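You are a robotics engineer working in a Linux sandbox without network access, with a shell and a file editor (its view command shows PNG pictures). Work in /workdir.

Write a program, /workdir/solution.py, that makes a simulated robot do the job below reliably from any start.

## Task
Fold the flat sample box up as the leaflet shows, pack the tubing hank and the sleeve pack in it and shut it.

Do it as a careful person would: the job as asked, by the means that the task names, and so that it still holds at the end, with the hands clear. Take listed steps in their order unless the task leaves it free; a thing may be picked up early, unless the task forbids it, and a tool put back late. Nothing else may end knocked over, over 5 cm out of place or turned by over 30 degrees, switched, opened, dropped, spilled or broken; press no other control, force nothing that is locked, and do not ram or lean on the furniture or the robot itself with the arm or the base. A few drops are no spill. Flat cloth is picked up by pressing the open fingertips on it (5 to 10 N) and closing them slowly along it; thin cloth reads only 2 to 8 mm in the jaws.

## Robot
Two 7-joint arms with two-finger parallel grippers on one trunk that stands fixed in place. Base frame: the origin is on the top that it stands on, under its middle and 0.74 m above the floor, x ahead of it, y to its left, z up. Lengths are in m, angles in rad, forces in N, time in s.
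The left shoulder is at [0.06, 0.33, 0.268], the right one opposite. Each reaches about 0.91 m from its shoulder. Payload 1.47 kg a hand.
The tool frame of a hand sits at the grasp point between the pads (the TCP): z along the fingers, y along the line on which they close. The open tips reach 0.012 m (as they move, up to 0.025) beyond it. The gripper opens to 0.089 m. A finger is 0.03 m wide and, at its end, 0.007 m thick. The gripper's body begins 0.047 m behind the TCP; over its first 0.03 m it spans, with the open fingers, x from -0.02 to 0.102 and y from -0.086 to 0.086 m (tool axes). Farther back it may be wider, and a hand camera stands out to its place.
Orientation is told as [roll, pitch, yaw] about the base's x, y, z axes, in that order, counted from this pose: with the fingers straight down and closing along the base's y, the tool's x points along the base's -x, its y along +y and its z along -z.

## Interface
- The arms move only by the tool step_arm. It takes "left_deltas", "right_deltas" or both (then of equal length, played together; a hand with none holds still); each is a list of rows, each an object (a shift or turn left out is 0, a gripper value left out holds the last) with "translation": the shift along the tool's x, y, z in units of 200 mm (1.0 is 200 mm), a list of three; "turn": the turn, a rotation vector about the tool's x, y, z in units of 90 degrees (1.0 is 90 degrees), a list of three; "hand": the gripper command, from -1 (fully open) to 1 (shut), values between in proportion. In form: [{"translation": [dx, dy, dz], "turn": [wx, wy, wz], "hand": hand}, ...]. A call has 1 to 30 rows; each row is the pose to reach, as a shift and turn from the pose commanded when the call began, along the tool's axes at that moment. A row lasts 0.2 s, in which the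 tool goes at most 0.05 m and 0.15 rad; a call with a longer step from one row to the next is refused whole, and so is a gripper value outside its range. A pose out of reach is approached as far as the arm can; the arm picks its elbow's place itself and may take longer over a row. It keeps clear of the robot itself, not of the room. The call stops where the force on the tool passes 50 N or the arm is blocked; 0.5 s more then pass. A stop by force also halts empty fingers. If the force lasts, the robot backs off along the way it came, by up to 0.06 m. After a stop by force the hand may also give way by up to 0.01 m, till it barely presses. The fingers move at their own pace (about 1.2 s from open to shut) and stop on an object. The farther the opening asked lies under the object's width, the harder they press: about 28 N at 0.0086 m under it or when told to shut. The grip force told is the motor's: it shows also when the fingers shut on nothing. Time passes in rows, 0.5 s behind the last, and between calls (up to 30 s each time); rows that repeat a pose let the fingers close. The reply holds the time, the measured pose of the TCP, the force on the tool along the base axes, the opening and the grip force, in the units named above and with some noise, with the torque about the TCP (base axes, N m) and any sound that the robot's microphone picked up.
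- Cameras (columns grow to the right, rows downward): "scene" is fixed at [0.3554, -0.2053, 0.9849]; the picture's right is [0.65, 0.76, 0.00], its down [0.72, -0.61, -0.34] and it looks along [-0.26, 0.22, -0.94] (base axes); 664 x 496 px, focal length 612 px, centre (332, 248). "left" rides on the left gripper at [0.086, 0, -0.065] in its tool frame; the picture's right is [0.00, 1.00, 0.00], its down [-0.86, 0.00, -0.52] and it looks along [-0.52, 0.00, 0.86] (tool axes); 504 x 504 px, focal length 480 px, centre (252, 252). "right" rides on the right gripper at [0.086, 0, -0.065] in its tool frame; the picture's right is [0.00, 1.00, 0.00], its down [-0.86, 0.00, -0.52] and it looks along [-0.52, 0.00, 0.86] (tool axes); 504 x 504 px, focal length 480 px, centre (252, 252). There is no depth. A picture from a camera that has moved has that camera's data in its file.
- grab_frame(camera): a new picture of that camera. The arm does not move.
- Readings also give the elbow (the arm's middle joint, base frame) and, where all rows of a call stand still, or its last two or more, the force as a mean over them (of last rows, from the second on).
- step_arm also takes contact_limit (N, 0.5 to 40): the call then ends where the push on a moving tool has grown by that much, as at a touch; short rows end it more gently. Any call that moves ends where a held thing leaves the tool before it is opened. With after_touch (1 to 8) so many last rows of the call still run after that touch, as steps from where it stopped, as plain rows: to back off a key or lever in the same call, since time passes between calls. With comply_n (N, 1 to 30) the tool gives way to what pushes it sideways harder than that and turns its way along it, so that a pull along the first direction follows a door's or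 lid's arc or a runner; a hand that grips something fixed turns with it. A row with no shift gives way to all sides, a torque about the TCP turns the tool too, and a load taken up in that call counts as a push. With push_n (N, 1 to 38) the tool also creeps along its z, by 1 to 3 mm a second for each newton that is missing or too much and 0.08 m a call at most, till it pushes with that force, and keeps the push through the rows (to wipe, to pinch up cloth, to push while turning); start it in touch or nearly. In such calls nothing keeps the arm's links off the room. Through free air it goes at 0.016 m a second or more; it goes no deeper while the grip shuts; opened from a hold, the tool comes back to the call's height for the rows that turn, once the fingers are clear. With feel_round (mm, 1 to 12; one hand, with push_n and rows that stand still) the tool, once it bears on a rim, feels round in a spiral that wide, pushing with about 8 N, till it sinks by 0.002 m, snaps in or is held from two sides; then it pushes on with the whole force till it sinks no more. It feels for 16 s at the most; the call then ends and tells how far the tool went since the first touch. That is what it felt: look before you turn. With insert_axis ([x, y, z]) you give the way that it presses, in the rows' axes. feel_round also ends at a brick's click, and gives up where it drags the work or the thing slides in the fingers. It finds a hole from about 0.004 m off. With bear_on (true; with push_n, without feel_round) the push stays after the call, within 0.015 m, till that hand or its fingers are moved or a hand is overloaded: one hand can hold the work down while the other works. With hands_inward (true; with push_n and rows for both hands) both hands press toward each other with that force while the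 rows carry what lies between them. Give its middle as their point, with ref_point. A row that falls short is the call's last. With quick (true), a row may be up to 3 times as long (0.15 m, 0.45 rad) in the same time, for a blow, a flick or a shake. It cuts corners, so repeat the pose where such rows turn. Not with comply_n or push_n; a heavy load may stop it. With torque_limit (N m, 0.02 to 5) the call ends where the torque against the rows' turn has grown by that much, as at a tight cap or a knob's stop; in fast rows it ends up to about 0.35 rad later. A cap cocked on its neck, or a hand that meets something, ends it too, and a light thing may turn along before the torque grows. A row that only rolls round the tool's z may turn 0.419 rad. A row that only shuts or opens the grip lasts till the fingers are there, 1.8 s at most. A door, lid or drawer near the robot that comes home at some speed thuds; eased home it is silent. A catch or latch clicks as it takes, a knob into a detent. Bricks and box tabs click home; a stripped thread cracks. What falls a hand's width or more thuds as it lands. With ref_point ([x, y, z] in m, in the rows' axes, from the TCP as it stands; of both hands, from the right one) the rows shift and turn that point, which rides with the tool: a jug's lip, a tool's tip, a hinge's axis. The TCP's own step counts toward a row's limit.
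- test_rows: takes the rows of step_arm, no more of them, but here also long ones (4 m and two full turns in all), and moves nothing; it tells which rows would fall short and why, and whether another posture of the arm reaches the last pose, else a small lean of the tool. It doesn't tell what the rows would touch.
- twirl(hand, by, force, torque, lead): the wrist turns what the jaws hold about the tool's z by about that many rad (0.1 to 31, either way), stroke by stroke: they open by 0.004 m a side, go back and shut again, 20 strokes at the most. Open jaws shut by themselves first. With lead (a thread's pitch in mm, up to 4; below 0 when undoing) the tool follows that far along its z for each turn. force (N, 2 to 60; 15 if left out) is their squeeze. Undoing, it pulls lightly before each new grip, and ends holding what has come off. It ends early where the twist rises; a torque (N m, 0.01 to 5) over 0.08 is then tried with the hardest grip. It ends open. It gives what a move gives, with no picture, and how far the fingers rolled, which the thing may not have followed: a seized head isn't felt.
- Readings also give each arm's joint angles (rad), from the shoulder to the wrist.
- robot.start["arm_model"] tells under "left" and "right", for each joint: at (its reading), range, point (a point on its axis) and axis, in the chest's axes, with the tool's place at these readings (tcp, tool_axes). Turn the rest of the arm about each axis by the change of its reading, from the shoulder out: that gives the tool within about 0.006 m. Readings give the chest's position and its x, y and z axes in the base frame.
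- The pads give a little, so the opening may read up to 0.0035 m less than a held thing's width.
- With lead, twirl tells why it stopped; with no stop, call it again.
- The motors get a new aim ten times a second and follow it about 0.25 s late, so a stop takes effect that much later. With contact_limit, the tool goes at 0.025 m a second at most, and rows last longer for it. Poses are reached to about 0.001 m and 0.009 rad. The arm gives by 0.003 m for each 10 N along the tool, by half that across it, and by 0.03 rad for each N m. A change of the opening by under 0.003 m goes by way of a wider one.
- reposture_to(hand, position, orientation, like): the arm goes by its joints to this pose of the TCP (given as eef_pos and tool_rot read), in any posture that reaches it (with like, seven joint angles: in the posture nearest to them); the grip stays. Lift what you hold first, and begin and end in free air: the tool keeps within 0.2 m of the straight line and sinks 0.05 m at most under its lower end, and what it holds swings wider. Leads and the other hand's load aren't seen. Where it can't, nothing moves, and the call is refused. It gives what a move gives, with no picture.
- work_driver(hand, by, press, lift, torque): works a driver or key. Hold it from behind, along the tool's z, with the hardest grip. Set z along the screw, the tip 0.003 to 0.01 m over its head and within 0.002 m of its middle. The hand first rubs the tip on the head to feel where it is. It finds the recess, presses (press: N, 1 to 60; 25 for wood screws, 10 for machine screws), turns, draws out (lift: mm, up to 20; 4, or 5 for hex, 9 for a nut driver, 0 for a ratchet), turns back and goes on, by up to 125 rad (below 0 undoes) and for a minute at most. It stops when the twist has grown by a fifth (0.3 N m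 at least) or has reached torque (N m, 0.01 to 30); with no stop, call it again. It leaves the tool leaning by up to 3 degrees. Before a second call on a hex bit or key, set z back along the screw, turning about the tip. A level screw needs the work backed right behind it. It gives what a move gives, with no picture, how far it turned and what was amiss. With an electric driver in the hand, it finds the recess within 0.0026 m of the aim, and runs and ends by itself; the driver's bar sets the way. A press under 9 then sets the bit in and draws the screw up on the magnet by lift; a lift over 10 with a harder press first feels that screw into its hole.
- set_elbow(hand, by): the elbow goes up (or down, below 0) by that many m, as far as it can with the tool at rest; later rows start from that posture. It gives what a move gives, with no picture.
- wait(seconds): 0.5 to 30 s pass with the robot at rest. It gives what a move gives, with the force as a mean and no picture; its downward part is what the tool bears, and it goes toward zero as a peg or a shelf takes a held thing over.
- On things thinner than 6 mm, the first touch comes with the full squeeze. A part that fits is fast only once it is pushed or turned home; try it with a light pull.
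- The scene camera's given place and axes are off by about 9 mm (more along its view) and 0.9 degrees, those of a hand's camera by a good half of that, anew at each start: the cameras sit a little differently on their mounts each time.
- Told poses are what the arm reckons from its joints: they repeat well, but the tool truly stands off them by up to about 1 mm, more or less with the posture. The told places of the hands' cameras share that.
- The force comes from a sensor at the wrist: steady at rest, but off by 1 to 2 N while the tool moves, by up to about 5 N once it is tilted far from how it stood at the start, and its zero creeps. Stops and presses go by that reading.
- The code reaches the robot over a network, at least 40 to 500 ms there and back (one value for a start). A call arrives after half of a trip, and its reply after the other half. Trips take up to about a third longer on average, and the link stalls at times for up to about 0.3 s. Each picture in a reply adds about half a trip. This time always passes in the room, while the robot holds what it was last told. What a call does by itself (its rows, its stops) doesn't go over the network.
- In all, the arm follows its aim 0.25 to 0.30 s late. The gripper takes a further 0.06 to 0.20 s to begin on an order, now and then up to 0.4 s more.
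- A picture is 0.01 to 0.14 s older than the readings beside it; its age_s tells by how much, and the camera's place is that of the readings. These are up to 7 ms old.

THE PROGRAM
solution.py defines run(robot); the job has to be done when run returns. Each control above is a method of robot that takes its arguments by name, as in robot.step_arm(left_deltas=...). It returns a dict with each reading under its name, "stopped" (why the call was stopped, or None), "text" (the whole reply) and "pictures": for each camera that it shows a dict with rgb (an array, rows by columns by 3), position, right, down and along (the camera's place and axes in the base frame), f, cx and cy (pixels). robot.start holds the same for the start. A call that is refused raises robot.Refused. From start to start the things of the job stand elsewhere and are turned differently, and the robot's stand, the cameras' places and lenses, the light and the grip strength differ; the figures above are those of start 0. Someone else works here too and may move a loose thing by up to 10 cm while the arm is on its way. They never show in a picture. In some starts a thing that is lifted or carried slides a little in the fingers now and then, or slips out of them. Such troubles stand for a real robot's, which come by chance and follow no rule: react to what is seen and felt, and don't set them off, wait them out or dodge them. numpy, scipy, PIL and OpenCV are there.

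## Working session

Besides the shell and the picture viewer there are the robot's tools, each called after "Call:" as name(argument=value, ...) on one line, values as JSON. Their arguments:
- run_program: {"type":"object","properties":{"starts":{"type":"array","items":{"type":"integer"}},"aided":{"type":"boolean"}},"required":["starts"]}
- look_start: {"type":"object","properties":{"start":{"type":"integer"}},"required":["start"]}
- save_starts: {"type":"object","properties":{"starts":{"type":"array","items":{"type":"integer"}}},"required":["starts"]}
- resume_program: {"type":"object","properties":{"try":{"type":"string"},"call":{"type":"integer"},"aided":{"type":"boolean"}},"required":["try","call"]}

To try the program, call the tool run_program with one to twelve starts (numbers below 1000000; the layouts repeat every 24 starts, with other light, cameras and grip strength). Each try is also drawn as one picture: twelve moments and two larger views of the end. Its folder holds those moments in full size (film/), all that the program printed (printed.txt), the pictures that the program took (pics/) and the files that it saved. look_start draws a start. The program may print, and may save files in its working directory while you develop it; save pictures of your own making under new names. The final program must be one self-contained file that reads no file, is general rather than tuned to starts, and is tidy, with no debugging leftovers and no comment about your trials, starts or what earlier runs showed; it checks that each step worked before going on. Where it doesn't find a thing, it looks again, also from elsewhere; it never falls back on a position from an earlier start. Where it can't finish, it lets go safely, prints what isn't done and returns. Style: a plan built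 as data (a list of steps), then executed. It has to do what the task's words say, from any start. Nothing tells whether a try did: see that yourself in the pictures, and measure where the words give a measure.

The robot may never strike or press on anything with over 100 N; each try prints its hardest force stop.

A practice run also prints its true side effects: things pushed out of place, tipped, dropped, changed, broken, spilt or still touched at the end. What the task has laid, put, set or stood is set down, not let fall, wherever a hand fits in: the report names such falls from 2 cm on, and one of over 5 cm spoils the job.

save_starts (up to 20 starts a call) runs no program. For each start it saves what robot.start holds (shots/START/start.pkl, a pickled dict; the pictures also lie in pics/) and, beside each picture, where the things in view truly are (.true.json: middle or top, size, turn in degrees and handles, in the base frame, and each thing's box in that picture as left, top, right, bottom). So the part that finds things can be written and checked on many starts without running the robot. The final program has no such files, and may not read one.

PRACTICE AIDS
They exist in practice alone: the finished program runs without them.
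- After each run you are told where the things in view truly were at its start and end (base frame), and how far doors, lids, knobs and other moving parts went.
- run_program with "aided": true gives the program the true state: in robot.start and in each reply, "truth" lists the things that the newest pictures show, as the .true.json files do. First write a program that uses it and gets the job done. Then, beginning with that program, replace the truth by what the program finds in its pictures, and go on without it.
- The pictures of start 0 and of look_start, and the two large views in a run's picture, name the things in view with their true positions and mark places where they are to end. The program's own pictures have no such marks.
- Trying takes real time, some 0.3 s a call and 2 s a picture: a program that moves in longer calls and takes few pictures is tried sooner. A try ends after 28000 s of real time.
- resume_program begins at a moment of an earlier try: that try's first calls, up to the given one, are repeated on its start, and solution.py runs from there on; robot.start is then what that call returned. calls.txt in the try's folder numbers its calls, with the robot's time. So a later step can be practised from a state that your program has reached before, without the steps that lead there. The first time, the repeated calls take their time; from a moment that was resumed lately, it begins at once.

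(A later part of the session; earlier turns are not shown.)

View /workdir/tmp/end_097.png

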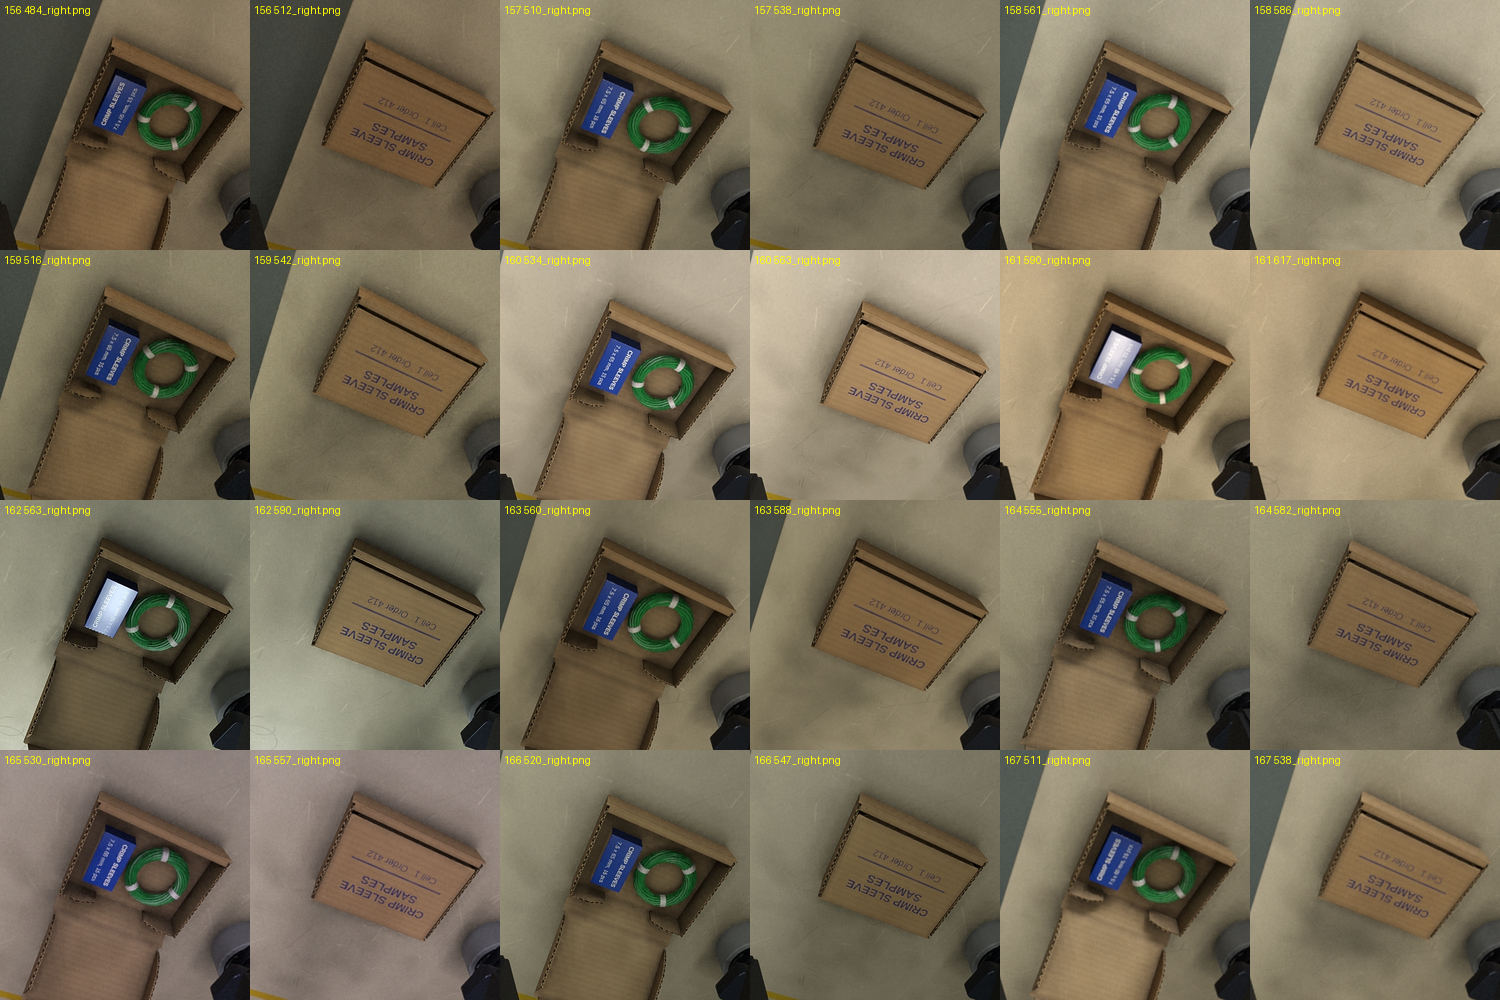

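View /workdir/tmp/slip097.png

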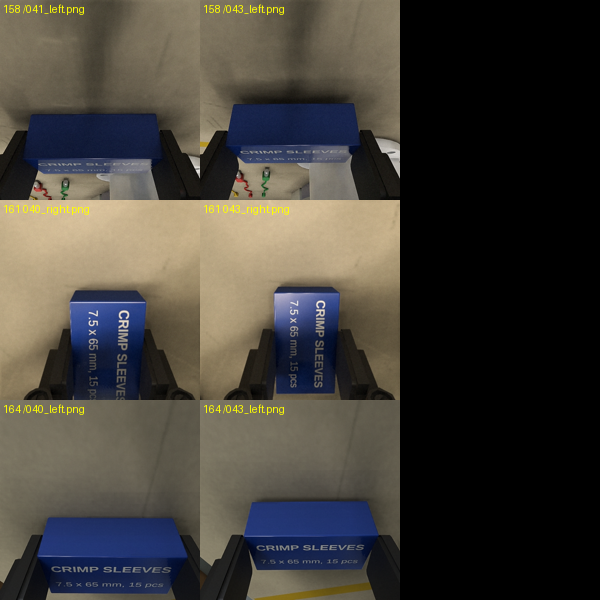

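```bash
cd /workdir; cmp solution.py tmp/final_C.py && echo same
```

```text
same
```

Call:
run_program(starts=[168,169,170,171,172,173,174,175,176,177,178,179], aided=false)

```text
start 168: the program ran to its end; ended at 1117 s after 507 calls; force stops 0; side effects: none; picture: runs/098_start168/film.png
truly, at the start (base frame, m): flat sample box middle [0.168, -0.045, 0.002], turned 58.0 degrees; tubing hank middle [0.191, -0.287, 0.009], turned -128.0 degrees; flat sample box inside top [0.166, -0.044, 0.003], turned 58.0 degrees; sleeve pack middle [0.202, 0.204, 0.013], turned 30.0 degrees; flat sample box right front ear middle [0.293, -0.005, 0.002], turned to -0.0 degrees (shut 90.0, open 0.0); flat sample box inner wall middle [0.277, -0.114, 0.002], turned to 0.0 degrees (shut 90.0, open 0.0); flat sample box wall top middle [0.258, -0.102, 0.002], turned to -0.0 degrees (shut 90.0, open 0.0); flat sample box right side middle [0.221, 0.041, 0.002], turned to 0.0 degrees (shut 90.0, open 0.0); flat sample box front wall middle [0.239, -0.09, 0.002], turned to -0.0 degrees (shut 90.0, open 0.0); flat sample box left front ear middle [0.186, -0.176, 0.002], turned to -0.0 degrees (shut 90.0, open 0.0); flat sample box right back ear middle [0.15, 0.084, 0.002], turned to 0.0 degrees (shut 90.0, open 0.0)
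truly, at the end (base frame, m): flat sample box middle [0.206, -0.059, 0.002], turned -1.0 degrees; flat sample box inside top [0.206, -0.058, 0.003], turned -1.0 degrees; flat sample box wall top middle [0.205, -0.12, 0.041], turned to 89.6 degrees (shut 90.0, open 0.0); flat sample box lid middle [0.206, -0.052, 0.04], turned to 93.3 degrees (shut 90.0, open 0.0); flat sample box right lid wing middle [0.282, -0.056, 0.026], turned to 94.0 degrees (shut 90.0, open 0.0); flat sample box lid flap middle [0.205, -0.112, 0.025], turned to 85.9 degrees (shut 90.0, open 0.0); flat sample box right side middle [0.287, -0.06, 0.021], turned to 92.0 degrees (shut 90.0, open 0.0); flat sample box inner wall middle [0.205, -0.117, 0.021], turned to 89.4 degrees (shut 90.0, open 0.0); flat sample box front wall middle [0.205, -0.124, 0.021], turned to 89.2 degrees (shut 90.0, open 0.0); flat sample box back wall middle [0.207, 0.006, 0.021], turned to 86.7 degrees (shut 90.0, open 0.0); flat sample box left lid wing middle [0.13, -0.054, 0.026], turned to 93.2 degrees (shut 90.0, open 0.0); flat sample box left side middle [0.125, -0.058, 0.021], turned to 90.2 degrees (shut 90.0, open 0.0); yellow probe sleeve middle [0.252, 0.449, 0.007], turned -90.0 degrees
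truly, parts that move: flat sample box right front ear turns from 90 (shut) to 0 (open) degrees: -0 at the start, -73.3 to 147.2 on the way, 89.5 at the end; flat sample box inner wall turns from 90 (shut) to 0 (open) degrees: 0 at the start, -1.4 to 108.3 on the way, 89.4 at the end; flat sample box wall top turns from 90 (shut) to 0 (open) degrees: -0 at the start, -0 to 99 on the way, 89.6 at the end; flat sample box right side turns from 90 (shut) to 0 (open) degrees: 0 at the start, 0 to 158.8 on the way, 92 at the end; flat sample box front wall turns from 90 (shut) to 0 (open) degrees: -0 at the start, -0.1 to 91 on the way, 89.2 at the end; flat sample box left front ear turns from 90 (shut) to 0 (open) degrees: -0 at the start, -74.5 to 146 on the way, 89.5 at the end; flat sample box right back ear turns from 90 (shut) to 0 (open) degrees: 0 at the start, -73.3 to 113.5 on the way, 89.4 at the end; flat sample box right lid wing turns from 90 (shut) to 0 (open) degrees: 0 at the start, 0 to 172 on the way, 94 at the end
fold: the finger slid off the edge
roll_in: the inner wall did not go down
The box is folded, packed and shut.

start 169: the program ran to its end; ended at 1121 s after 533 calls; force stops 0; side effects: none; picture: runs/098_start169/film.png
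truly, at the start (base frame, m): flat sample box middle [0.186, -0.116, 0.002], turned 96.0 degrees; tubing hank middle [0.215, -0.3, 0.009], turned -102.0 degrees; flat sample box inside top [0.184, -0.116, 0.003], turned 96.0 degrees; sleeve pack middle [0.295, 0.16, 0.013], turned -26.0 degrees; flat sample box inner wall middle [0.315, -0.102, 0.002], turned to 0.0 degrees (shut 90.0, open 0.0); flat sample box wall top middle [0.292, -0.105, 0.002], turned to -0.0 degrees (shut 90.0, open 0.0); flat sample box front wall middle [0.269, -0.107, 0.002], turned to -0.0 degrees (shut 90.0, open 0.0); flat sample box right front ear middle [0.26, -0.007, 0.002], turned to -0.0 degrees (shut 90.0, open 0.0); flat sample box left front ear middle [0.281, -0.207, 0.002], turned to -0.0 degrees (shut 90.0, open 0.0); flat sample box right side middle [0.176, -0.015, 0.002], turned to 0.0 degrees (shut 90.0, open 0.0); flat sample box left side middle [0.197, -0.216, 0.002], turned to 0.0 degrees (shut 90.0, open 0.0); flat sample box back wall middle [0.103, -0.125, 0.002], turned to -0.0 degrees (shut 90.0, open 0.0); flat sample box right back ear middle [0.093, -0.024, 0.002], turned to 0.0 degrees (shut 90.0, open 0.0); flat sample box left back ear middle [0.114, -0.225, 0.002], turned to 0.0 degrees (shut 90.0, open 0.0)
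truly, at the end (base frame, m): flat sample box middle [0.206, -0.059, 0.002], turned -1.0 degrees; flat sample box inside top [0.206, -0.058, 0.003], turned -1.0 degrees; flat sample box wall top middle [0.205, -0.12, 0.041], turned to 89.7 degrees (shut 90.0, open 0.0); flat sample box lid middle [0.206, -0.052, 0.041], turned to 92.9 degrees (shut 90.0, open 0.0); flat sample box right lid wing middle [0.282, -0.056, 0.027], turned to 92.8 degrees (shut 90.0, open 0.0); flat sample box lid flap middle [0.205, -0.112, 0.026], turned to 86.2 degrees (shut 90.0, open 0.0); flat sample box right side middle [0.287, -0.06, 0.021], turned to 92.0 degrees (shut 90.0, open 0.0); flat sample box front wall middle [0.205, -0.124, 0.021], turned to 89.2 degrees (shut 90.0, open 0.0); flat sample box inner wall middle [0.205, -0.117, 0.021], turned to 89.2 degrees (shut 90.0, open 0.0); flat sample box back wall middle [0.206, 0.006, 0.021], turned to 86.7 degrees (shut 90.0, open 0.0); flat sample box left lid wing middle [0.129, -0.054, 0.027], turned to 91.8 degrees (shut 90.0, open 0.0); flat sample box left side middle [0.124, -0.059, 0.021], turned to 90.3 degrees (shut 90.0, open 0.0); yellow probe sleeve middle [0.302, 0.399, 0.007], turned -90.0 degrees; green probe sleeve middle [0.206, 0.406, 0.007], turned -90.0 degrees; red probe sleeve middle [0.254, 0.434, 0.007], turned -90.0 degrees; blue probe sleeve middle [0.35, 0.426, 0.007], turned -90.0 degrees
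truly, parts that move: flat sample box inner wall turns from 90 (shut) to 0 (open) degrees: 0 at the start, -1.3 to 108.3 on the way, 89.2 at the end; flat sample box wall top turns from 90 (shut) to 0 (open) degrees: -0 at the start, -0 to 98.8 on the way, 89.7 at the end; flat sample box front wall turns from 90 (shut) to 0 (open) degrees: -0 at the start, -0 to 91.2 on the way, 89.2 at the end; flat sample box right front ear turns from 90 (shut) to 0 (open) degrees: -0 at the start, -74.4 to 146 on the way, 89.5 at the end; flat sample box left front ear turns from 90 (shut) to 0 (open) degrees: -0 at the start, -75.4 to 145.7 on the way, 89.5 at the end; flat sample box right side turns from 90 (shut) to 0 (open) degrees: 0 at the start, -0.1 to 159.2 on the way, 92 at the end; flat sample box left side turns from 90 (shut) to 0 (open) degrees: 0 at the start, 0 to 159.4 on the way, 90.3 at the end; flat sample box back wall turns from 90 (shut) to 0 (open) degrees: -0 at the start, -0.2 to 90.7 on the way, 86.7 at the end
fold: the finger slid off the edge
fold: the finger slid off the edge
roll_in: the inner wall did not go down
The box is folded, packed and shut.

start 170: the program ran to its end; ended at 1065 s after 509 calls; force stops 0; side effects: none; picture: runs/098_start170/film.png
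truly, at the start (base frame, m): flat sample box middle [0.205, -0.06, 0.002], turned 64.0 degrees; tubing hank middle [0.226, -0.322, 0.009], turned 129.0 degrees; flat sample box inside top [0.203, -0.06, 0.003], turned 64.0 degrees; sleeve pack middle [0.001, 0.148, 0.013], turned 129.0 degrees; flat sample box right front ear middle [0.325, -0.007, 0.002], turned to -0.0 degrees (shut 90.0, open 0.0); flat sample box inner wall middle [0.321, -0.117, 0.002], turned to 0.0 degrees (shut 90.0, open 0.0); flat sample box wall top middle [0.3, -0.107, 0.002], turned to -0.0 degrees (shut 90.0, open 0.0); flat sample box front wall middle [0.28, -0.097, 0.002], turned to -0.0 degrees (shut 90.0, open 0.0); flat sample box right side middle [0.249, 0.031, 0.002], turned to 0.0 degrees (shut 90.0, open 0.0); flat sample box left front ear middle [0.237, -0.188, 0.002], turned to -0.0 degrees (shut 90.0, open 0.0); flat sample box right back ear middle [0.174, 0.067, 0.002], turned to 0.0 degrees (shut 90.0, open 0.0)
truly, at the end (base frame, m): flat sample box middle [0.205, -0.059, 0.002], turned 0.0 degrees; flat sample box inside top [0.205, -0.057, 0.003], turned 0.0 degrees; flat sample box wall top middle [0.205, -0.12, 0.041], turned to 89.2 degrees (shut 90.0, open 0.0); flat sample box lid middle [0.205, -0.052, 0.04], turned to 93.5 degrees (shut 90.0, open 0.0); flat sample box right lid wing middle [0.281, -0.055, 0.026], turned to 92.1 degrees (shut 90.0, open 0.0); flat sample box lid flap middle [0.205, -0.112, 0.025], turned to 85.6 degrees (shut 90.0, open 0.0); flat sample box right side middle [0.286, -0.059, 0.021], turned to 92.0 degrees (shut 90.0, open 0.0); flat sample box inner wall middle [0.205, -0.116, 0.021], turned to 89.9 degrees (shut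 90.0, open 0.0); flat sample box front wall middle [0.205, -0.123, 0.021], turned to 89.2 degrees (shut 90.0, open 0.0); flat sample box back wall middle [0.205, 0.006, 0.021], turned to 86.8 degrees (shut 90.0, open 0.0); flat sample box left lid wing middle [0.129, -0.054, 0.026], turned to 93.0 degrees (shut 90.0, open 0.0); flat sample box left side middle [0.123, -0.059, 0.021], turned to 90.2 degrees (shut 90.0, open 0.0); yellow probe sleeve middle [0.252, 0.449, 0.007], turned -90.0 degrees
truly, parts that move: flat sample box right front ear turns from 90 (shut) to 0 (open) degrees: -0 at the start, -74.8 to 141.5 on the way, 89.5 at the end; flat sample box inner wall turns from 90 (shut) to 0 (open) degrees: 0 at the start, -1.4 to 108.1 on the way, 89.9 at the end; flat sample box wall top turns from 90 (shut) to 0 (open) degrees: -0 at the start, -0 to 99 on the way, 89.2 at the end; flat sample box front wall turns from 90 (shut) to 0 (open) degrees: -0 at the start, -0.1 to 90.8 on the way, 89.2 at the end; flat sample box right side turns from 90 (shut) to 0 (open) degrees: 0 at the start, 0 to 159.3 on the way, 92 at the end; flat sample box left front ear turns from 90 (shut) to 0 (open) degrees: -0 at the start, -74.7 to 145.4 on the way, 89.5 at the end; flat sample box right back ear turns from 90 (shut) to 0 (open) degrees: 0 at the start, -74.7 to 116.9 on the way, 89.4 at the end; flat sample box right lid wing turns from 90 (shut) to 0 (open) degrees: 0 at the start, -0.1 to 170.4 on the way, 92.1 at the end
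fold: the finger slid off the edge
roll_in: the inner wall did not go down
The box is folded, packed and shut.

start 171: the program ran to its end; ended at 964 s after 465 calls; force stops 0; side effects: none; picture: runs/098_start171/film.png
truly, at the start (base frame, m): flat sample box middle [0.197, -0.048, 0.002], turned 94.0 degrees; tubing hank middle [0.203, -0.279, 0.009], turned -18.0 degrees; flat sample box inside top [0.195, -0.048, 0.003], turned 94.0 degrees; sleeve pack middle [0.032, 0.187, 0.013], turned 43.0 degrees; flat sample box left front ear middle [0.288, -0.144, 0.002], turned to -0.0 degrees (shut 90.0, open 0.0); flat sample box right front ear middle [0.276, 0.058, 0.002], turned to -0.0 degrees (shut 90.0, open 0.0); flat sample box inner wall middle [0.326, -0.04, 0.002], turned to 0.0 degrees (shut 90.0, open 0.0); flat sample box wall top middle [0.304, -0.042, 0.002], turned to -0.0 degrees (shut 90.0, open 0.0); flat sample box front wall middle [0.281, -0.043, 0.002], turned to -0.0 degrees (shut 90.0, open 0.0); flat sample box right side middle [0.191, 0.053, 0.002], turned to 0.0 degrees (shut 90.0, open 0.0); flat sample box left side middle [0.203, -0.149, 0.002], turned to 0.0 degrees (shut 90.0, open 0.0); flat sample box right back ear middle [0.108, 0.047, 0.002], turned to 0.0 degrees (shut 90.0, open 0.0); flat sample box left back ear middle [0.121, -0.154, 0.002], turned to 0.0 degrees (shut 90.0, open 0.0)
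truly, at the end (base frame, m): flat sample box middle [0.205, -0.059, 0.002], turned 0.0 degrees; flat sample box inside top [0.205, -0.057, 0.003], turned 0.0 degrees; flat sample box wall top middle [0.205, -0.12, 0.041], turned to 89.1 degrees (shut 90.0, open 0.0); flat sample box lid middle [0.205, -0.052, 0.04], turned to 93.8 degrees (shut 90.0, open 0.0); flat sample box right lid wing middle [0.281, -0.054, 0.026], turned to 91.0 degrees (shut 90.0, open 0.0); flat sample box lid flap middle [0.205, -0.112, 0.024], turned to 85.4 degrees (shut 90.0, open 0.0); flat sample box right side middle [0.286, -0.059, 0.021], turned to 92.0 degrees (shut 90.0, open 0.0); flat sample box inner wall middle [0.205, -0.116, 0.021], turned to 89.9 degrees (shut 90.0, open 0.0); flat sample box front wall middle [0.205, -0.123, 0.021], turned to 89.2 degrees (shut 90.0, open 0.0); flat sample box back wall middle [0.205, 0.006, 0.021], turned to 86.8 degrees (shut 90.0, open 0.0); flat sample box left lid wing middle [0.129, -0.054, 0.026], turned to 94.3 degrees (shut 90.0, open 0.0); flat sample box left side middle [0.123, -0.059, 0.021], turned to 90.2 degrees (shut 90.0, open 0.0); yellow probe sleeve middle [0.252, 0.449, 0.007], turned -90.0 degrees
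truly, parts that move: flat sample box left front ear turns from 90 (shut) to 0 (open) degrees: -0 at the start, -75.8 to 144.2 on the way, 89.5 at the end; flat sample box right front ear turns from 90 (shut) to 0 (open) degrees: -0 at the start, -75 to 144.6 on the way, 89.5 at the end; flat sample box inner wall turns from 90 (shut) to 0 (open) degrees: 0 at the start, -1.4 to 104 on the way, 89.9 at the end; flat sample box wall top turns from 90 (shut) to 0 (open) degrees: -0 at the start, -0 to 98.6 on the way, 89.1 at the end; flat sample box front wall turns from 90 (shut) to 0 (open) degrees: -0 at the start, -0.1 to 90.9 on the way, 89.2 at the end; flat sample box right side turns from 90 (shut) to 0 (open) degrees: 0 at the start, -0.1 to 159.3 on the way, 92 at the end; flat sample box left side turns from 90 (shut) to 0 (open) degrees: 0 at the start, 0 to 159.6 on the way, 90.2 at the end; flat sample box right back ear turns from 90 (shut) to 0 (open) degrees: 0 at the start, -75 to 119.4 on the way, 89.4 at the end
fold: the finger slid off the edge
The box is folded, packed and shut.

start 172: the program ran to its end; ended at 976 s after 486 calls; force stops 0; side effects: none; picture: runs/098_start172/film.png
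truly, at the start (base frame, m): flat sample box middle [0.165, -0.039, 0.002], turned 110.0 degrees; tubing hank middle [0.261, -0.258, 0.009], turned 168.0 degrees; flat sample box inside top [0.164, -0.04, 0.003], turned 110.0 degrees; sleeve pack middle [0.207, 0.204, 0.013], turned -92.0 degrees; flat sample box inner wall middle [0.286, 0.006, 0.002], turned to 0.0 degrees (shut 90.0, open 0.0); flat sample box wall top middle [0.265, -0.002, 0.002], turned to -0.0 degrees (shut 90.0, open 0.0); flat sample box front wall middle [0.244, -0.01, 0.002], turned to -0.0 degrees (shut 90.0, open 0.0); flat sample box right front ear middle [0.21, 0.085, 0.002], turned to -0.0 degrees (shut 90.0, open 0.0); flat sample box left front ear middle [0.28, -0.104, 0.002], turned to -0.0 degrees (shut 90.0, open 0.0); flat sample box right side middle [0.13, 0.056, 0.002], turned to 0.0 degrees (shut 90.0, open 0.0); flat sample box left side middle [0.2, -0.134, 0.002], turned to 0.0 degrees (shut 90.0, open 0.0); flat sample box left back ear middle [0.122, -0.162, 0.002], turned to 0.0 degrees (shut 90.0, open 0.0); flat sample box back wall middle [0.087, -0.068, 0.002], turned to -0.0 degrees (shut 90.0, open 0.0)
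truly, at the end (base frame, m): flat sample box middle [0.208, -0.058, 0.002], turned -1.0 degrees; flat sample box inside top [0.208, -0.056, 0.003], turned -1.0 degrees; flat sample box wall top middle [0.207, -0.119, 0.041], turned to 87.8 degrees (shut 90.0, open 0.0); flat sample box lid middle [0.208, -0.051, 0.04], turned to 93.3 degrees (shut 90.0, open 0.0); flat sample box lid flap middle [0.207, -0.111, 0.025], turned to 85.7 degrees (shut 90.0, open 0.0); flat sample box right lid wing middle [0.285, -0.055, 0.026], turned to 91.1 degrees (shut 90.0, open 0.0); flat sample box inner wall middle [0.207, -0.115, 0.022], turned to 91.3 degrees (shut 90.0, open 0.0); flat sample box front wall middle [0.207, -0.122, 0.021], turned to 89.2 degrees (shut 90.0, open 0.0); flat sample box right side middle [0.289, -0.059, 0.021], turned to 91.9 degrees (shut 90.0, open 0.0); flat sample box back wall middle [0.209, 0.007, 0.021], turned to 86.7 degrees (shut 90.0, open 0.0); flat sample box left lid wing middle [0.132, -0.052, 0.026], turned to 91.7 degrees (shut 90.0, open 0.0); flat sample box left side middle [0.127, -0.056, 0.021], turned to 90.2 degrees (shut 90.0, open 0.0); yellow probe sleeve middle [0.252, 0.449, 0.007], turned -90.0 degrees
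truly, parts that move: flat sample box inner wall turns from 90 (shut) to 0 (open) degrees: 0 at the start, -1.4 to 108 on the way, 91.3 at the end; flat sample box wall top turns from 90 (shut) to 0 (open) degrees: -0 at the start, -0 to 98.5 on the way, 87.8 at the end; flat sample box front wall turns from 90 (shut) to 0 (open) degrees: -0 at the start, -0.1 to 91 on the way, 89.2 at the end; flat sample box right front ear turns from 90 (shut) to 0 (open) degrees: -0 at the start, -75.7 to 144.1 on the way, 89.5 at the end; flat sample box left front ear turns from 90 (shut) to 0 (open) degrees: -0 at the start, -74.9 to 144.6 on the way, 89.5 at the end; flat sample box right side turns from 90 (shut) to 0 (open) degrees: 0 at the start, 0 to 159.6 on the way, 91.9 at the end; flat sample box left side turns from 90 (shut) to 0 (open) degrees: 0 at the start, 0 to 159.3 on the way, 90.2 at the end; flat sample box left back ear turns from 90 (shut) to 0 (open) degrees: 0 at the start, -74.8 to 119.2 on the way, 89.3 at the end
fold: the finger slid off the edge
The box is folded, packed and shut.

start 173: the program ran to its end; ended at 1051 s after 511 calls; force stops 0; side effects: none; picture: runs/098_start173/film.png
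truly, at the start (base frame, m): flat sample box middle [0.159, -0.019, 0.002], turned 99.0 degrees; tubing hank middle [0.196, -0.301, 0.009], turned -92.0 degrees; flat sample box inside top [0.158, -0.019, 0.003], turned 99.0 degrees; sleeve pack middle [0.106, 0.161, 0.013], turned 65.0 degrees; flat sample box inner wall middle [0.287, 0.001, 0.002], turned to 0.0 degrees (shut 90.0, open 0.0); flat sample box wall top middle [0.265, -0.002, 0.002], turned to -0.0 degrees (shut 90.0, open 0.0); flat sample box front wall middle [0.242, -0.006, 0.002], turned to -0.0 degrees (shut 90.0, open 0.0); flat sample box left front ear middle [0.259, -0.106, 0.002], turned to -0.0 degrees (shut 90.0, open 0.0); flat sample box right front ear middle [0.227, 0.094, 0.002], turned to -0.0 degrees (shut 90.0, open 0.0)
truly, at the end (base frame, m): flat sample box middle [0.206, -0.058, 0.002], turned -1.0 degrees; flat sample box inside top [0.207, -0.057, 0.003], turned -1.0 degrees; flat sample box wall top middle [0.206, -0.12, 0.041], turned to 88.9 degrees (shut 90.0, open 0.0); flat sample box lid middle [0.207, -0.051, 0.041], turned to 92.8 degrees (shut 90.0, open 0.0); flat sample box lid flap middle [0.206, -0.111, 0.026], turned to 86.2 degrees (shut 90.0, open 0.0); flat sample box right lid wing middle [0.283, -0.055, 0.027], turned to 93.0 degrees (shut 90.0, open 0.0); flat sample box inner wall middle [0.206, -0.116, 0.021], turned to 90.1 degrees (shut 90.0, open 0.0); flat sample box front wall middle [0.206, -0.123, 0.021], turned to 89.2 degrees (shut 90.0, open 0.0); flat sample box right side middle [0.287, -0.059, 0.021], turned to 92.0 degrees (shut 90.0, open 0.0); flat sample box back wall middle [0.207, 0.007, 0.021], turned to 86.7 degrees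 (shut 90.0, open 0.0); flat sample box left lid wing middle [0.13, -0.053, 0.027], turned to 91.8 degrees (shut 90.0, open 0.0); flat sample box left side middle [0.125, -0.058, 0.021], turned to 90.3 degrees (shut 90.0, open 0.0); yellow probe sleeve middle [0.252, 0.449, 0.007], turned -90.0 degrees
truly, parts that move: flat sample box inner wall turns from 90 (shut) to 0 (open) degrees: 0 at the start, -1.3 to 108.6 on the way, 90.1 at the end; flat sample box wall top turns from 90 (shut) to 0 (open) degrees: -0 at the start, -0.9 to 98.9 on the way, 88.9 at the end; flat sample box front wall turns from 90 (shut) to 0 (open) degrees: -0 at the start, -0 to 91.2 on the way, 89.2 at the end; flat sample box left front ear turns from 90 (shut) to 0 (open) degrees: -0 at the start, -75.7 to 145.8 on the way, 89.5 at the end; flat sample box right front ear turns from 90 (shut) to 0 (open) degrees: -0 at the start, -75.1 to 137 on the way, 89.5 at the end; flat sample box right side turns from 90 (shut) to 0 (open) degrees: 0 at the start, -0.1 to 159.4 on the way, 92 at the end; flat sample box right back ear turns from 90 (shut) to 0 (open) degrees: 0 at the start, -75 to 116.3 on the way, 89.4 at the end; flat sample box left side turns from 90 (shut) to 0 (open) degrees: 0 at the start, 0 to 159.5 on the way, 90.3 at the end
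fold: the finger slid off the edge
fold: the finger slid off the edge
roll_in: the inner wall did not go down
The box is folded, packed and shut.

start 174: the program ran to its end; ended at 1078 s after 533 calls; force stops 0; side effects: none; picture: runs/098_start174/film.png
truly, at the start (base frame, m): flat sample box middle [0.165, -0.048, 0.002], turned 106.0 degrees; tubing hank middle [0.252, -0.227, 0.009], turned 100.0 degrees; flat sample box inside top [0.164, -0.049, 0.003], turned 106.0 degrees; sleeve pack middle [0.113, 0.159, 0.013], turned -71.0 degrees; flat sample box inner wall middle [0.29, -0.013, 0.002], turned to 0.0 degrees (shut 90.0, open 0.0); flat sample box wall top middle [0.268, -0.019, 0.002], turned to -0.0 degrees (shut 90.0, open 0.0); flat sample box right front ear middle [0.219, 0.072, 0.002], turned to -0.0 degrees (shut 90.0, open 0.0); flat sample box front wall middle [0.246, -0.025, 0.002], turned to -0.0 degrees (shut 90.0, open 0.0); flat sample box left front ear middle [0.275, -0.122, 0.002], turned to -0.0 degrees (shut 90.0, open 0.0); flat sample box right side middle [0.138, 0.049, 0.002], turned to 0.0 degrees (shut 90.0, open 0.0); flat sample box left side middle [0.193, -0.146, 0.002], turned to 0.0 degrees (shut 90.0, open 0.0); flat sample box right back ear middle [0.058, 0.026, 0.002], turned to 0.0 degrees (shut 90.0, open 0.0); flat sample box back wall middle [0.085, -0.071, 0.002], turned to -0.0 degrees (shut 90.0, open 0.0)
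truly, at the end (base frame, m): flat sample box middle [0.206, -0.059, 0.002], turned 0.0 degrees; flat sample box inside top [0.206, -0.057, 0.003], turned 0.0 degrees; flat sample box wall top middle [0.205, -0.12, 0.041], turned to 88.0 degrees (shut 90.0, open 0.0); flat sample box lid middle [0.206, -0.052, 0.041], turned to 92.9 degrees (shut 90.0, open 0.0); flat sample box lid flap middle [0.205, -0.112, 0.026], turned to 86.1 degrees (shut 90.0, open 0.0); flat sample box right lid wing middle [0.282, -0.055, 0.027], turned to 91.7 degrees (shut 90.0, open 0.0); flat sample box inner wall middle [0.205, -0.116, 0.022], turned to 91.0 degrees (shut 90.0, open 0.0); flat sample box right side middle [0.287, -0.06, 0.021], turned to 92.0 degrees (shut 90.0, open 0.0); flat sample box front wall middle [0.205, -0.123, 0.021], turned to 89.2 degrees (shut 90.0, open 0.0); flat sample box back wall middle [0.206, 0.006, 0.021], turned to 86.7 degrees (shut 90.0, open 0.0); flat sample box left lid wing middle [0.129, -0.054, 0.027], turned to 92.7 degrees (shut 90.0, open 0.0); flat sample box left side middle [0.124, -0.058, 0.021], turned to 90.2 degrees (shut 90.0, open 0.0); yellow probe sleeve middle [0.252, 0.449, 0.007], turned -90.0 degrees
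truly, parts that move: flat sample box inner wall turns from 90 (shut) to 0 (open) degrees: 0 at the start, -1.4 to 108.6 on the way, 91 at the end; flat sample box wall top turns from 90 (shut) to 0 (open) degrees: -0 at the start, -0 to 98.4 on the way, 88 at the end; flat sample box right front ear turns from 90 (shut) to 0 (open) degrees: -0 at the start, -74.5 to 145.6 on the way, 89.5 at the end; flat sample box front wall turns from 90 (shut) to 0 (open) degrees: -0 at the start, -0 to 90.9 on the way, 89.2 at the end; flat sample box left front ear turns from 90 (shut) to 0 (open) degrees: -0 at the start, -74.6 to 145 on the way, 89.5 at the end; flat sample box right side turns from 90 (shut) to 0 (open) degrees: 0 at the start, -0.1 to 159.2 on the way, 92 at the end; flat sample box left side turns from 90 (shut) to 0 (open) degrees: 0 at the start, 0 to 159.2 on the way, 90.2 at the end; flat sample box right back ear turns from 90 (shut) to 0 (open) degrees: 0 at the start, -74.4 to 116.8 on the way, 89.4 at the end
fold: the finger slid off the edge
fold: the finger slid off the edge
fold: the finger slid off the edge
The box is folded, packed and shut.

start 175: the program ran to its end; ended at 1013 s after 492 calls; force stops 0; side effects: none; picture: runs/098_start175/film.png
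truly, at the start (base frame, m): flat sample box middle [0.161, -0.041, 0.002], turned 82.0 degrees; tubing hank middle [0.185, -0.273, 0.009], turned -148.0 degrees; flat sample box inside top [0.159, -0.041, 0.003], turned 82.0 degrees; sleeve pack middle [0.218, 0.22, 0.013], turned 33.0 degrees; flat sample box right front ear middle [0.26, 0.046, 0.002], turned to -0.0 degrees (shut 90.0, open 0.0); flat sample box inner wall middle [0.289, -0.06, 0.002], turned to 0.0 degrees (shut 90.0, open 0.0); flat sample box wall top middle [0.267, -0.057, 0.002], turned to -0.0 degrees (shut 90.0, open 0.0); flat sample box front wall middle [0.244, -0.053, 0.002], turned to -0.0 degrees (shut 90.0, open 0.0); flat sample box left front ear middle [0.23, -0.153, 0.002], turned to -0.0 degrees (shut 90.0, open 0.0); flat sample box right side middle [0.176, 0.059, 0.002], turned to 0.0 degrees (shut 90.0, open 0.0); flat sample box left side middle [0.146, -0.141, 0.002], turned to 0.0 degrees (shut 90.0, open 0.0); flat sample box right back ear middle [0.094, 0.071, 0.002], turned to 0.0 degrees (shut 90.0, open 0.0)
truly, at the end (base frame, m): flat sample box middle [0.204, -0.06, 0.002], turned -1.0 degrees; flat sample box inside top [0.204, -0.058, 0.003], turned -1.0 degrees; flat sample box wall top middle [0.203, -0.121, 0.041], turned to 87.7 degrees (shut 90.0, open 0.0); flat sample box lid middle [0.204, -0.052, 0.04], turned to 93.3 degrees (shut 90.0, open 0.0); flat sample box right lid wing middle [0.281, -0.056, 0.026], turned to 91.4 degrees (shut 90.0, open 0.0); flat sample box lid flap middle [0.204, -0.112, 0.025], turned to 85.8 degrees (shut 90.0, open 0.0); flat sample box right side middle [0.285, -0.061, 0.021], turned to 91.9 degrees (shut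 90.0, open 0.0); flat sample box inner wall middle [0.203, -0.117, 0.022], turned to 91.3 degrees (shut 90.0, open 0.0); flat sample box front wall middle [0.203, -0.124, 0.021], turned to 89.2 degrees (shut 90.0, open 0.0); flat sample box back wall middle [0.205, 0.006, 0.021], turned to 86.7 degrees (shut 90.0, open 0.0); flat sample box left lid wing middle [0.128, -0.054, 0.026], turned to 92.9 degrees (shut 90.0, open 0.0); flat sample box left side middle [0.123, -0.058, 0.021], turned to 90.2 degrees (shut 90.0, open 0.0); yellow probe sleeve middle [0.252, 0.449, 0.007], turned -90.0 degrees
truly, parts that move: flat sample box right front ear turns from 90 (shut) to 0 (open) degrees: -0 at the start, -74.4 to 144.2 on the way, 89.5 at the end; flat sample box inner wall turns from 90 (shut) to 0 (open) degrees: 0 at the start, -0.8 to 108.8 on the way, 91.3 at the end; flat sample box wall top turns from 90 (shut) to 0 (open) degrees: -0 at the start, -0.5 to 98 on the way, 87.7 at the end; flat sample box front wall turns from 90 (shut) to 0 (open) degrees: -0 at the start, -0 to 90.7 on the way, 89.2 at the end; flat sample box left front ear turns from 90 (shut) to 0 (open) degrees: -0 at the start, -73.9 to 147.2 on the way, 89.5 at the end; flat sample box right side turns from 90 (shut) to 0 (open) degrees: 0 at the start, 0 to 159.1 on the way, 91.9 at the end; flat sample box left side turns from 90 (shut) to 0 (open) degrees: 0 at the start, 0 to 159 on the way, 90.2 at the end; flat sample box right back ear turns from 90 (shut) to 0 (open) degrees: 0 at the start, -74.4 to 118.3 on the way, 89.4 at the end
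fold: the finger slid off the edge
pack: the tubing hank slid in the fingers
The box is folded, packed and shut.

start 176: the program ran to its end; ended at 1026 s after 494 calls; force stops 0; side effects: none; picture: runs/098_start176/film.png
truly, at the start (base frame, m): flat sample box middle [0.216, -0.059, 0.002], turned 74.0 degrees; tubing hank middle [0.186, -0.371, 0.009], turned 162.0 degrees; flat sample box inside top [0.214, -0.059, 0.003], turned 74.0 degrees; sleeve pack middle [0.223, 0.15, 0.013], turned -159.0 degrees; flat sample box right front ear middle [0.325, 0.014, 0.002], turned to -0.0 degrees (shut 90.0, open 0.0); flat sample box left front ear middle [0.27, -0.18, 0.002], turned to -0.0 degrees (shut 90.0, open 0.0); flat sample box inner wall middle [0.34, -0.095, 0.002], turned to 0.0 degrees (shut 90.0, open 0.0); flat sample box wall top middle [0.318, -0.089, 0.002], turned to -0.0 degrees (shut 90.0, open 0.0); flat sample box front wall middle [0.296, -0.082, 0.002], turned to -0.0 degrees (shut 90.0, open 0.0); flat sample box left side middle [0.188, -0.157, 0.002], turned to 0.0 degrees (shut 90.0, open 0.0); flat sample box right side middle [0.244, 0.038, 0.002], turned to 0.0 degrees (shut 90.0, open 0.0); flat sample box left back ear middle [0.108, -0.133, 0.002], turned to 0.0 degrees (shut 90.0, open 0.0)
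truly, at the end (base frame, m): flat sample box middle [0.207, -0.059, 0.002], turned 0.0 degrees; flat sample box inside top [0.207, -0.058, 0.003], turned 0.0 degrees; flat sample box wall top middle [0.207, -0.12, 0.041], turned to 88.6 degrees (shut 90.0, open 0.0); flat sample box lid middle [0.207, -0.052, 0.04], turned to 93.7 degrees (shut 90.0, open 0.0); flat sample box right lid wing middle [0.284, -0.055, 0.026], turned to 91.7 degrees (shut 90.0, open 0.0); flat sample box lid flap middle [0.207, -0.112, 0.024], turned to 85.5 degrees (shut 90.0, open 0.0); flat sample box inner wall middle [0.207, -0.117, 0.022], turned to 90.4 degrees (shut 90.0, open 0.0); flat sample box front wall middle [0.207, -0.124, 0.021], turned to 89.2 degrees (shut 90.0, open 0.0); flat sample box right side middle [0.288, -0.059, 0.021], turned to 92.0 degrees (shut 90.0, open 0.0); flat sample box back wall middle [0.207, 0.006, 0.021], turned to 86.8 degrees (shut 90.0, open 0.0); flat sample box left lid wing middle [0.131, -0.055, 0.026], turned to 92.7 degrees (shut 90.0, open 0.0); flat sample box left side middle [0.126, -0.059, 0.021], turned to 90.2 degrees (shut 90.0, open 0.0); yellow probe sleeve middle [0.302, 0.399, 0.007], turned -90.0 degrees; green probe sleeve middle [0.206, 0.406, 0.007], turned -90.0 degrees; red probe sleeve middle [0.254, 0.434, 0.007], turned -90.0 degrees; blue probe sleeve middle [0.35, 0.426, 0.007], turned -90.0 degrees
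truly, parts that move: flat sample box right front ear turns from 90 (shut) to 0 (open) degrees: -0 at the start, -75.1 to 147.2 on the way, 89.5 at the end; flat sample box left front ear turns from 90 (shut) to 0 (open) degrees: -0 at the start, -75.1 to 146.1 on the way, 89.5 at the end; flat sample box inner wall turns from 90 (shut) to 0 (open) degrees: 0 at the start, -0.9 to 108.3 on the way, 90.4 at the end; flat sample box wall top turns from 90 (shut) to 0 (open) degrees: -0 at the start, -0.8 to 98.9 on the way, 88.6 at the end; flat sample box front wall turns from 90 (shut) to 0 (open) degrees: -0 at the start, -0 to 90.8 on the way, 89.2 at the end; flat sample box left side turns from 90 (shut) to 0 (open) degrees: 0 at the start, 0 to 159.4 on the way, 90.2 at the end; flat sample box right side turns from 90 (shut) to 0 (open) degrees: 0 at the start, 0 to 159.4 on the way, 92 at the end; flat sample box left back ear turns from 90 (shut) to 0 (open) degrees: 0 at the start, -75.1 to 115.9 on the way, 89.3 at the end
fold: the finger slid off the edge
roll_in: the inner wall did not go down
The box is folded, packed and shut.

start 177: the program ran to its end; ended at 1020 s after 503 calls; force stops 0; side effects: none; picture: runs/098_start177/film.png
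truly, at the start (base frame, m): flat sample box middle [0.197, -0.016, 0.002], turned 103.0 degrees; tubing hank middle [0.152, -0.256, 0.009], turned 91.0 degrees; flat sample box inside top [0.195, -0.016, 0.003], turned 103.0 degrees; sleeve pack middle [0.151, 0.253, 0.013], turned -135.0 degrees; flat sample box left front ear middle [0.303, -0.094, 0.002], turned to -0.0 degrees (shut 90.0, open 0.0); flat sample box inner wall middle [0.323, 0.015, 0.002], turned to 0.0 degrees (shut 90.0, open 0.0); flat sample box right front ear middle [0.256, 0.102, 0.002], turned to -0.0 degrees (shut 90.0, open 0.0); flat sample box wall top middle [0.301, 0.009, 0.002], turned to -0.0 degrees (shut 90.0, open 0.0); flat sample box front wall middle [0.278, 0.004, 0.002], turned to -0.0 degrees (shut 90.0, open 0.0); flat sample box left side middle [0.221, -0.114, 0.002], turned to 0.0 degrees (shut 90.0, open 0.0); flat sample box right side middle [0.173, 0.083, 0.002], turned to 0.0 degrees (shut 90.0, open 0.0); flat sample box left back ear middle [0.14, -0.133, 0.002], turned to 0.0 degrees (shut 90.0, open 0.0); flat sample box back wall middle [0.116, -0.035, 0.002], turned to -0.0 degrees (shut 90.0, open 0.0); flat sample box left lid wing middle [0.058, -0.143, 0.002], turned to 0.0 degrees (shut 90.0, open 0.0); flat sample box right back ear middle [0.093, 0.063, 0.002], turned to 0.0 degrees (shut 90.0, open 0.0); yellow probe sleeve middle [0.252, 0.449, 0.007], turned -90.0 degrees
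truly, at the end (base frame, m): flat sample box middle [0.207, -0.059, 0.002], turned -1.0 degrees; flat sample box inside top [0.207, -0.057, 0.003], turned -1.0 degrees; flat sample box wall top middle [0.206, -0.12, 0.041], turned to 88.1 degrees (shut 90.0, open 0.0); flat sample box lid middle [0.207, -0.052, 0.041], turned to 93.2 degrees (shut 90.0, open 0.0); flat sample box right lid wing middle [0.283, -0.055, 0.026], turned to 92.0 degrees (shut 90.0, open 0.0); flat sample box lid flap middle [0.206, -0.112, 0.025], turned to 85.9 degrees (shut 90.0, open 0.0); flat sample box inner wall middle [0.206, -0.116, 0.022], turned to 90.9 degrees (shut 90.0, open 0.0); flat sample box front wall middle [0.206, -0.123, 0.021], turned to 89.2 degrees (shut 90.0, open 0.0); flat sample box right side middle [0.287, -0.06, 0.021], turned to 92.0 degrees (shut 90.0, open 0.0); flat sample box back wall middle [0.207, 0.006, 0.021], turned to 86.7 degrees (shut 90.0, open 0.0); flat sample box left lid wing middle [0.13, -0.053, 0.026], turned to 92.4 degrees (shut 90.0, open 0.0); flat sample box left side middle [0.125, -0.058, 0.021], turned to 90.4 degrees (shut 90.0, open 0.0); yellow probe sleeve middle [0.252, 0.449, 0.007], turned -90.0 degrees
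truly, parts that move: flat sample box left front ear turns from 90 (shut) to 0 (open) degrees: -0 at the start, -75.4 to 145.8 on the way, 89.5 at the end; flat sample box inner wall turns from 90 (shut) to 0 (open) degrees: 0 at the start, -1.4 to 109.3 on the way, 90.9 at the end; flat sample box right front ear turns from 90 (shut) to 0 (open) degrees: -0 at the start, -75.3 to 146.3 on the way, 89.5 at the end; flat sample box wall top turns from 90 (shut) to 0 (open) degrees: -0 at the start, -0 to 98.9 on the way, 88.1 at the end; flat sample box front wall turns from 90 (shut) to 0 (open) degrees: -0 at the start, -0.1 to 91 on the way, 89.2 at the end; flat sample box left side turns from 90 (shut) to 0 (open) degrees: 0 at the start, 0 to 159.5 on the way, 90.4 at the end; flat sample box right side turns from 90 (shut) to 0 (open) degrees: 0 at the start, 0 to 159.4 on the way, 92 at the end; flat sample box left back ear turns from 90 (shut) to 0 (open) degrees: 0 at the start, -75.4 to 116.6 on the way, 89.3 at the end
put_aside: the sleeve pack is no longer where it was seen
fold: the finger slid off the edge
roll_in: the inner wall did not go down
The box is folded, packed and shut.

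start 178: the program ran to its end; ended at 1102 s after 520 calls; force stops 0; side effects: none; picture: runs/098_start178/film.png
truly, at the start (base frame, m): flat sample box middle [0.175, -0.083, 0.002], turned 82.0 degrees; tubing hank middle [0.257, -0.316, 0.009], turned 44.0 degrees; flat sample box inside top [0.174, -0.083, 0.003], turned 82.0 degrees; sleeve pack middle [0.023, 0.104, 0.013], turned -99.0 degrees; flat sample box inner wall middle [0.303, -0.101, 0.002], turned to 0.0 degrees (shut 90.0, open 0.0); flat sample box wall top middle [0.281, -0.098, 0.002], turned to -0.0 degrees (shut 90.0, open 0.0); flat sample box right front ear middle [0.274, 0.005, 0.002], turned to -0.0 degrees (shut 90.0, open 0.0); flat sample box front wall middle [0.258, -0.095, 0.002], turned to -0.0 degrees (shut 90.0, open 0.0); flat sample box left front ear middle [0.245, -0.195, 0.002], turned to -0.0 degrees (shut 90.0, open 0.0); flat sample box right side middle [0.19, 0.017, 0.002], turned to 0.0 degrees (shut 90.0, open 0.0); flat sample box left side middle [0.161, -0.183, 0.002], turned to 0.0 degrees (shut 90.0, open 0.0); flat sample box right back ear middle [0.108, 0.029, 0.002], turned to 0.0 degrees (shut 90.0, open 0.0); flat sample box back wall middle [0.092, -0.071, 0.002], turned to -0.0 degrees (shut 90.0, open 0.0)
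truly, at the end (base frame, m): flat sample box middle [0.206, -0.057, 0.002], turned -1.0 degrees; flat sample box inside top [0.206, -0.055, 0.003], turned -1.0 degrees; flat sample box wall top middle [0.205, -0.118, 0.041], turned to 89.7 degrees (shut 90.0, open 0.0); flat sample box lid middle [0.206, -0.049, 0.041], turned to 92.8 degrees (shut 90.0, open 0.0); flat sample box lid flap middle [0.205, -0.109, 0.026], turned to 86.3 degrees (shut 90.0, open 0.0); flat sample box right lid wing middle [0.282, -0.053, 0.027], turned to 92.9 degrees (shut 90.0, open 0.0); flat sample box front wall middle [0.205, -0.121, 0.021], turned to 89.2 degrees (shut 90.0, open 0.0); flat sample box inner wall middle [0.205, -0.114, 0.021], turned to 89.3 degrees (shut 90.0, open 0.0); flat sample box right side middle [0.287, -0.058, 0.021], turned to 92.0 degrees (shut 90.0, open 0.0); flat sample box back wall middle [0.207, 0.009, 0.021], turned to 86.7 degrees (shut 90.0, open 0.0); flat sample box left lid wing middle [0.13, -0.051, 0.027], turned to 93.0 degrees (shut 90.0, open 0.0); flat sample box left side middle [0.125, -0.055, 0.021], turned to 90.2 degrees (shut 90.0, open 0.0); yellow probe sleeve middle [0.252, 0.399, 0.007], turned -90.0 degrees; blue probe sleeve middle [0.3, 0.426, 0.007], turned -90.0 degrees; green probe sleeve middle [0.156, 0.406, 0.007], turned -90.0 degrees; red probe sleeve middle [0.204, 0.434, 0.007], turned -90.0 degrees
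truly, parts that move: flat sample box inner wall turns from 90 (shut) to 0 (open) degrees: 0 at the start, -1.4 to 103.3 on the way, 89.3 at the end; flat sample box wall top turns from 90 (shut) to 0 (open) degrees: -0 at the start, -0.1 to 98.6 on the way, 89.7 at the end; flat sample box right front ear turns from 90 (shut) to 0 (open) degrees: -0 at the start, -75.6 to 146 on the way, 89.5 at the end; flat sample box front wall turns from 90 (shut) to 0 (open) degrees: -0 at the start, -0.1 to 91.2 on the way, 89.2 at the end; flat sample box left front ear turns from 90 (shut) to 0 (open) degrees: -0 at the start, -75.1 to 147.8 on the way, 89.5 at the end; flat sample box right side turns from 90 (shut) to 0 (open) degrees: 0 at the start, -0.1 to 159.5 on the way, 92 at the end; flat sample box left side turns from 90 (shut) to 0 (open) degrees: 0 at the start, 0 to 159.4 on the way, 90.2 at the end; flat sample box right back ear turns from 90 (shut) to 0 (open) degrees: 0 at the start, -75.5 to 115.2 on the way, 89.4 at the end
fold: the finger slid off the edge
fold: the finger slid off the edge
fold: the finger slid off the edge
The box is folded, packed and shut.

start 179: the program ran to its end; ended at 1076 s after 529 calls; force stops 0; side effects: none; picture: runs/098_start179/film.png
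truly, at the start (base frame, m): flat sample box middle [0.189, -0.04, 0.002], turned 76.0 degrees; tubing hank middle [0.216, -0.278, 0.009], turned 152.0 degrees; flat sample box inside top [0.188, -0.039, 0.003], turned 76.0 degrees; sleeve pack middle [0.108, 0.175, 0.013], turned 106.0 degrees; flat sample box right front ear middle [0.296, 0.037, 0.002], turned to -0.0 degrees (shut 90.0, open 0.0); flat sample box inner wall middle [0.315, -0.071, 0.002], turned to 0.0 degrees (shut 90.0, open 0.0); flat sample box wall top middle [0.293, -0.066, 0.002], turned to -0.0 degrees (shut 90.0, open 0.0); flat sample box front wall middle [0.271, -0.06, 0.002], turned to -0.0 degrees (shut 90.0, open 0.0); flat sample box right side middle [0.214, 0.058, 0.002], turned to 0.0 degrees (shut 90.0, open 0.0); flat sample box left front ear middle [0.247, -0.158, 0.002], turned to -0.0 degrees (shut 90.0, open 0.0); flat sample box right back ear middle [0.133, 0.078, 0.002], turned to 0.0 degrees (shut 90.0, open 0.0); flat sample box left side middle [0.165, -0.138, 0.002], turned to 0.0 degrees (shut 90.0, open 0.0); flat sample box back wall middle [0.108, -0.02, 0.002], turned to -0.0 degrees (shut 90.0, open 0.0)
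truly, at the end (base frame, m): flat sample box middle [0.205, -0.059, 0.002], turned -1.0 degrees; flat sample box inside top [0.205, -0.057, 0.003], turned -1.0 degrees; flat sample box wall top middle [0.204, -0.12, 0.041], turned to 90.1 degrees (shut 90.0, open 0.0); flat sample box lid middle [0.205, -0.052, 0.041], turned to 93.2 degrees (shut 90.0, open 0.0); flat sample box right lid wing middle [0.281, -0.055, 0.026], turned to 91.0 degrees (shut 90.0, open 0.0); flat sample box lid flap middle [0.204, -0.112, 0.026], turned to 86.0 degrees (shut 90.0, open 0.0); flat sample box right side middle [0.285, -0.06, 0.021], turned to 92.0 degrees (shut 90.0, open 0.0); flat sample box front wall middle [0.204, -0.123, 0.021], turned to 89.2 degrees (shut 90.0, open 0.0); flat sample box inner wall middle [0.204, -0.116, 0.021], turned to 88.9 degrees (shut 90.0, open 0.0); flat sample box back wall middle [0.205, 0.006, 0.021], turned to 86.7 degrees (shut 90.0, open 0.0); flat sample box left lid wing middle [0.128, -0.053, 0.026], turned to 92.1 degrees (shut 90.0, open 0.0); flat sample box left side middle [0.123, -0.058, 0.021], turned to 90.2 degrees (shut 90.0, open 0.0); yellow probe sleeve middle [0.252, 0.449, 0.007], turned -90.0 degrees
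truly, parts that move: flat sample box right front ear turns from 90 (shut) to 0 (open) degrees: -0 at the start, -74 to 143.6 on the way, 89.5 at the end; flat sample box inner wall turns from 90 (shut) to 0 (open) degrees: 0 at the start, -1.3 to 109 on the way, 88.9 at the end; flat sample box wall top turns from 90 (shut) to 0 (open) degrees: -0 at the start, -0.5 to 98.9 on the way, 90.1 at the end; flat sample box front wall turns from 90 (shut) to 0 (open) degrees: -0 at the start, -0 to 91.1 on the way, 89.2 at the end; flat sample box right side turns from 90 (shut) to 0 (open) degrees: 0 at the start, 0 to 159 on the way, 92 at the end; flat sample box left front ear turns from 90 (shut) to 0 (open) degrees: -0 at the start, -73.4 to 145.7 on the way, 89.5 at the end; flat sample box right back ear turns from 90 (shut) to 0 (open) degrees: 0 at the start, -73.9 to 115.2 on the way, 89.4 at the end; flat sample box left side turns from 90 (shut) to 0 (open) degrees: 0 at the start, 0 to 158.8 on the way, 90.2 at the end
fold: the finger slid off the edge
fold: the finger slid off the edge
roll_in: the inner wall did not go down
The box is folded, packed and shut.
```

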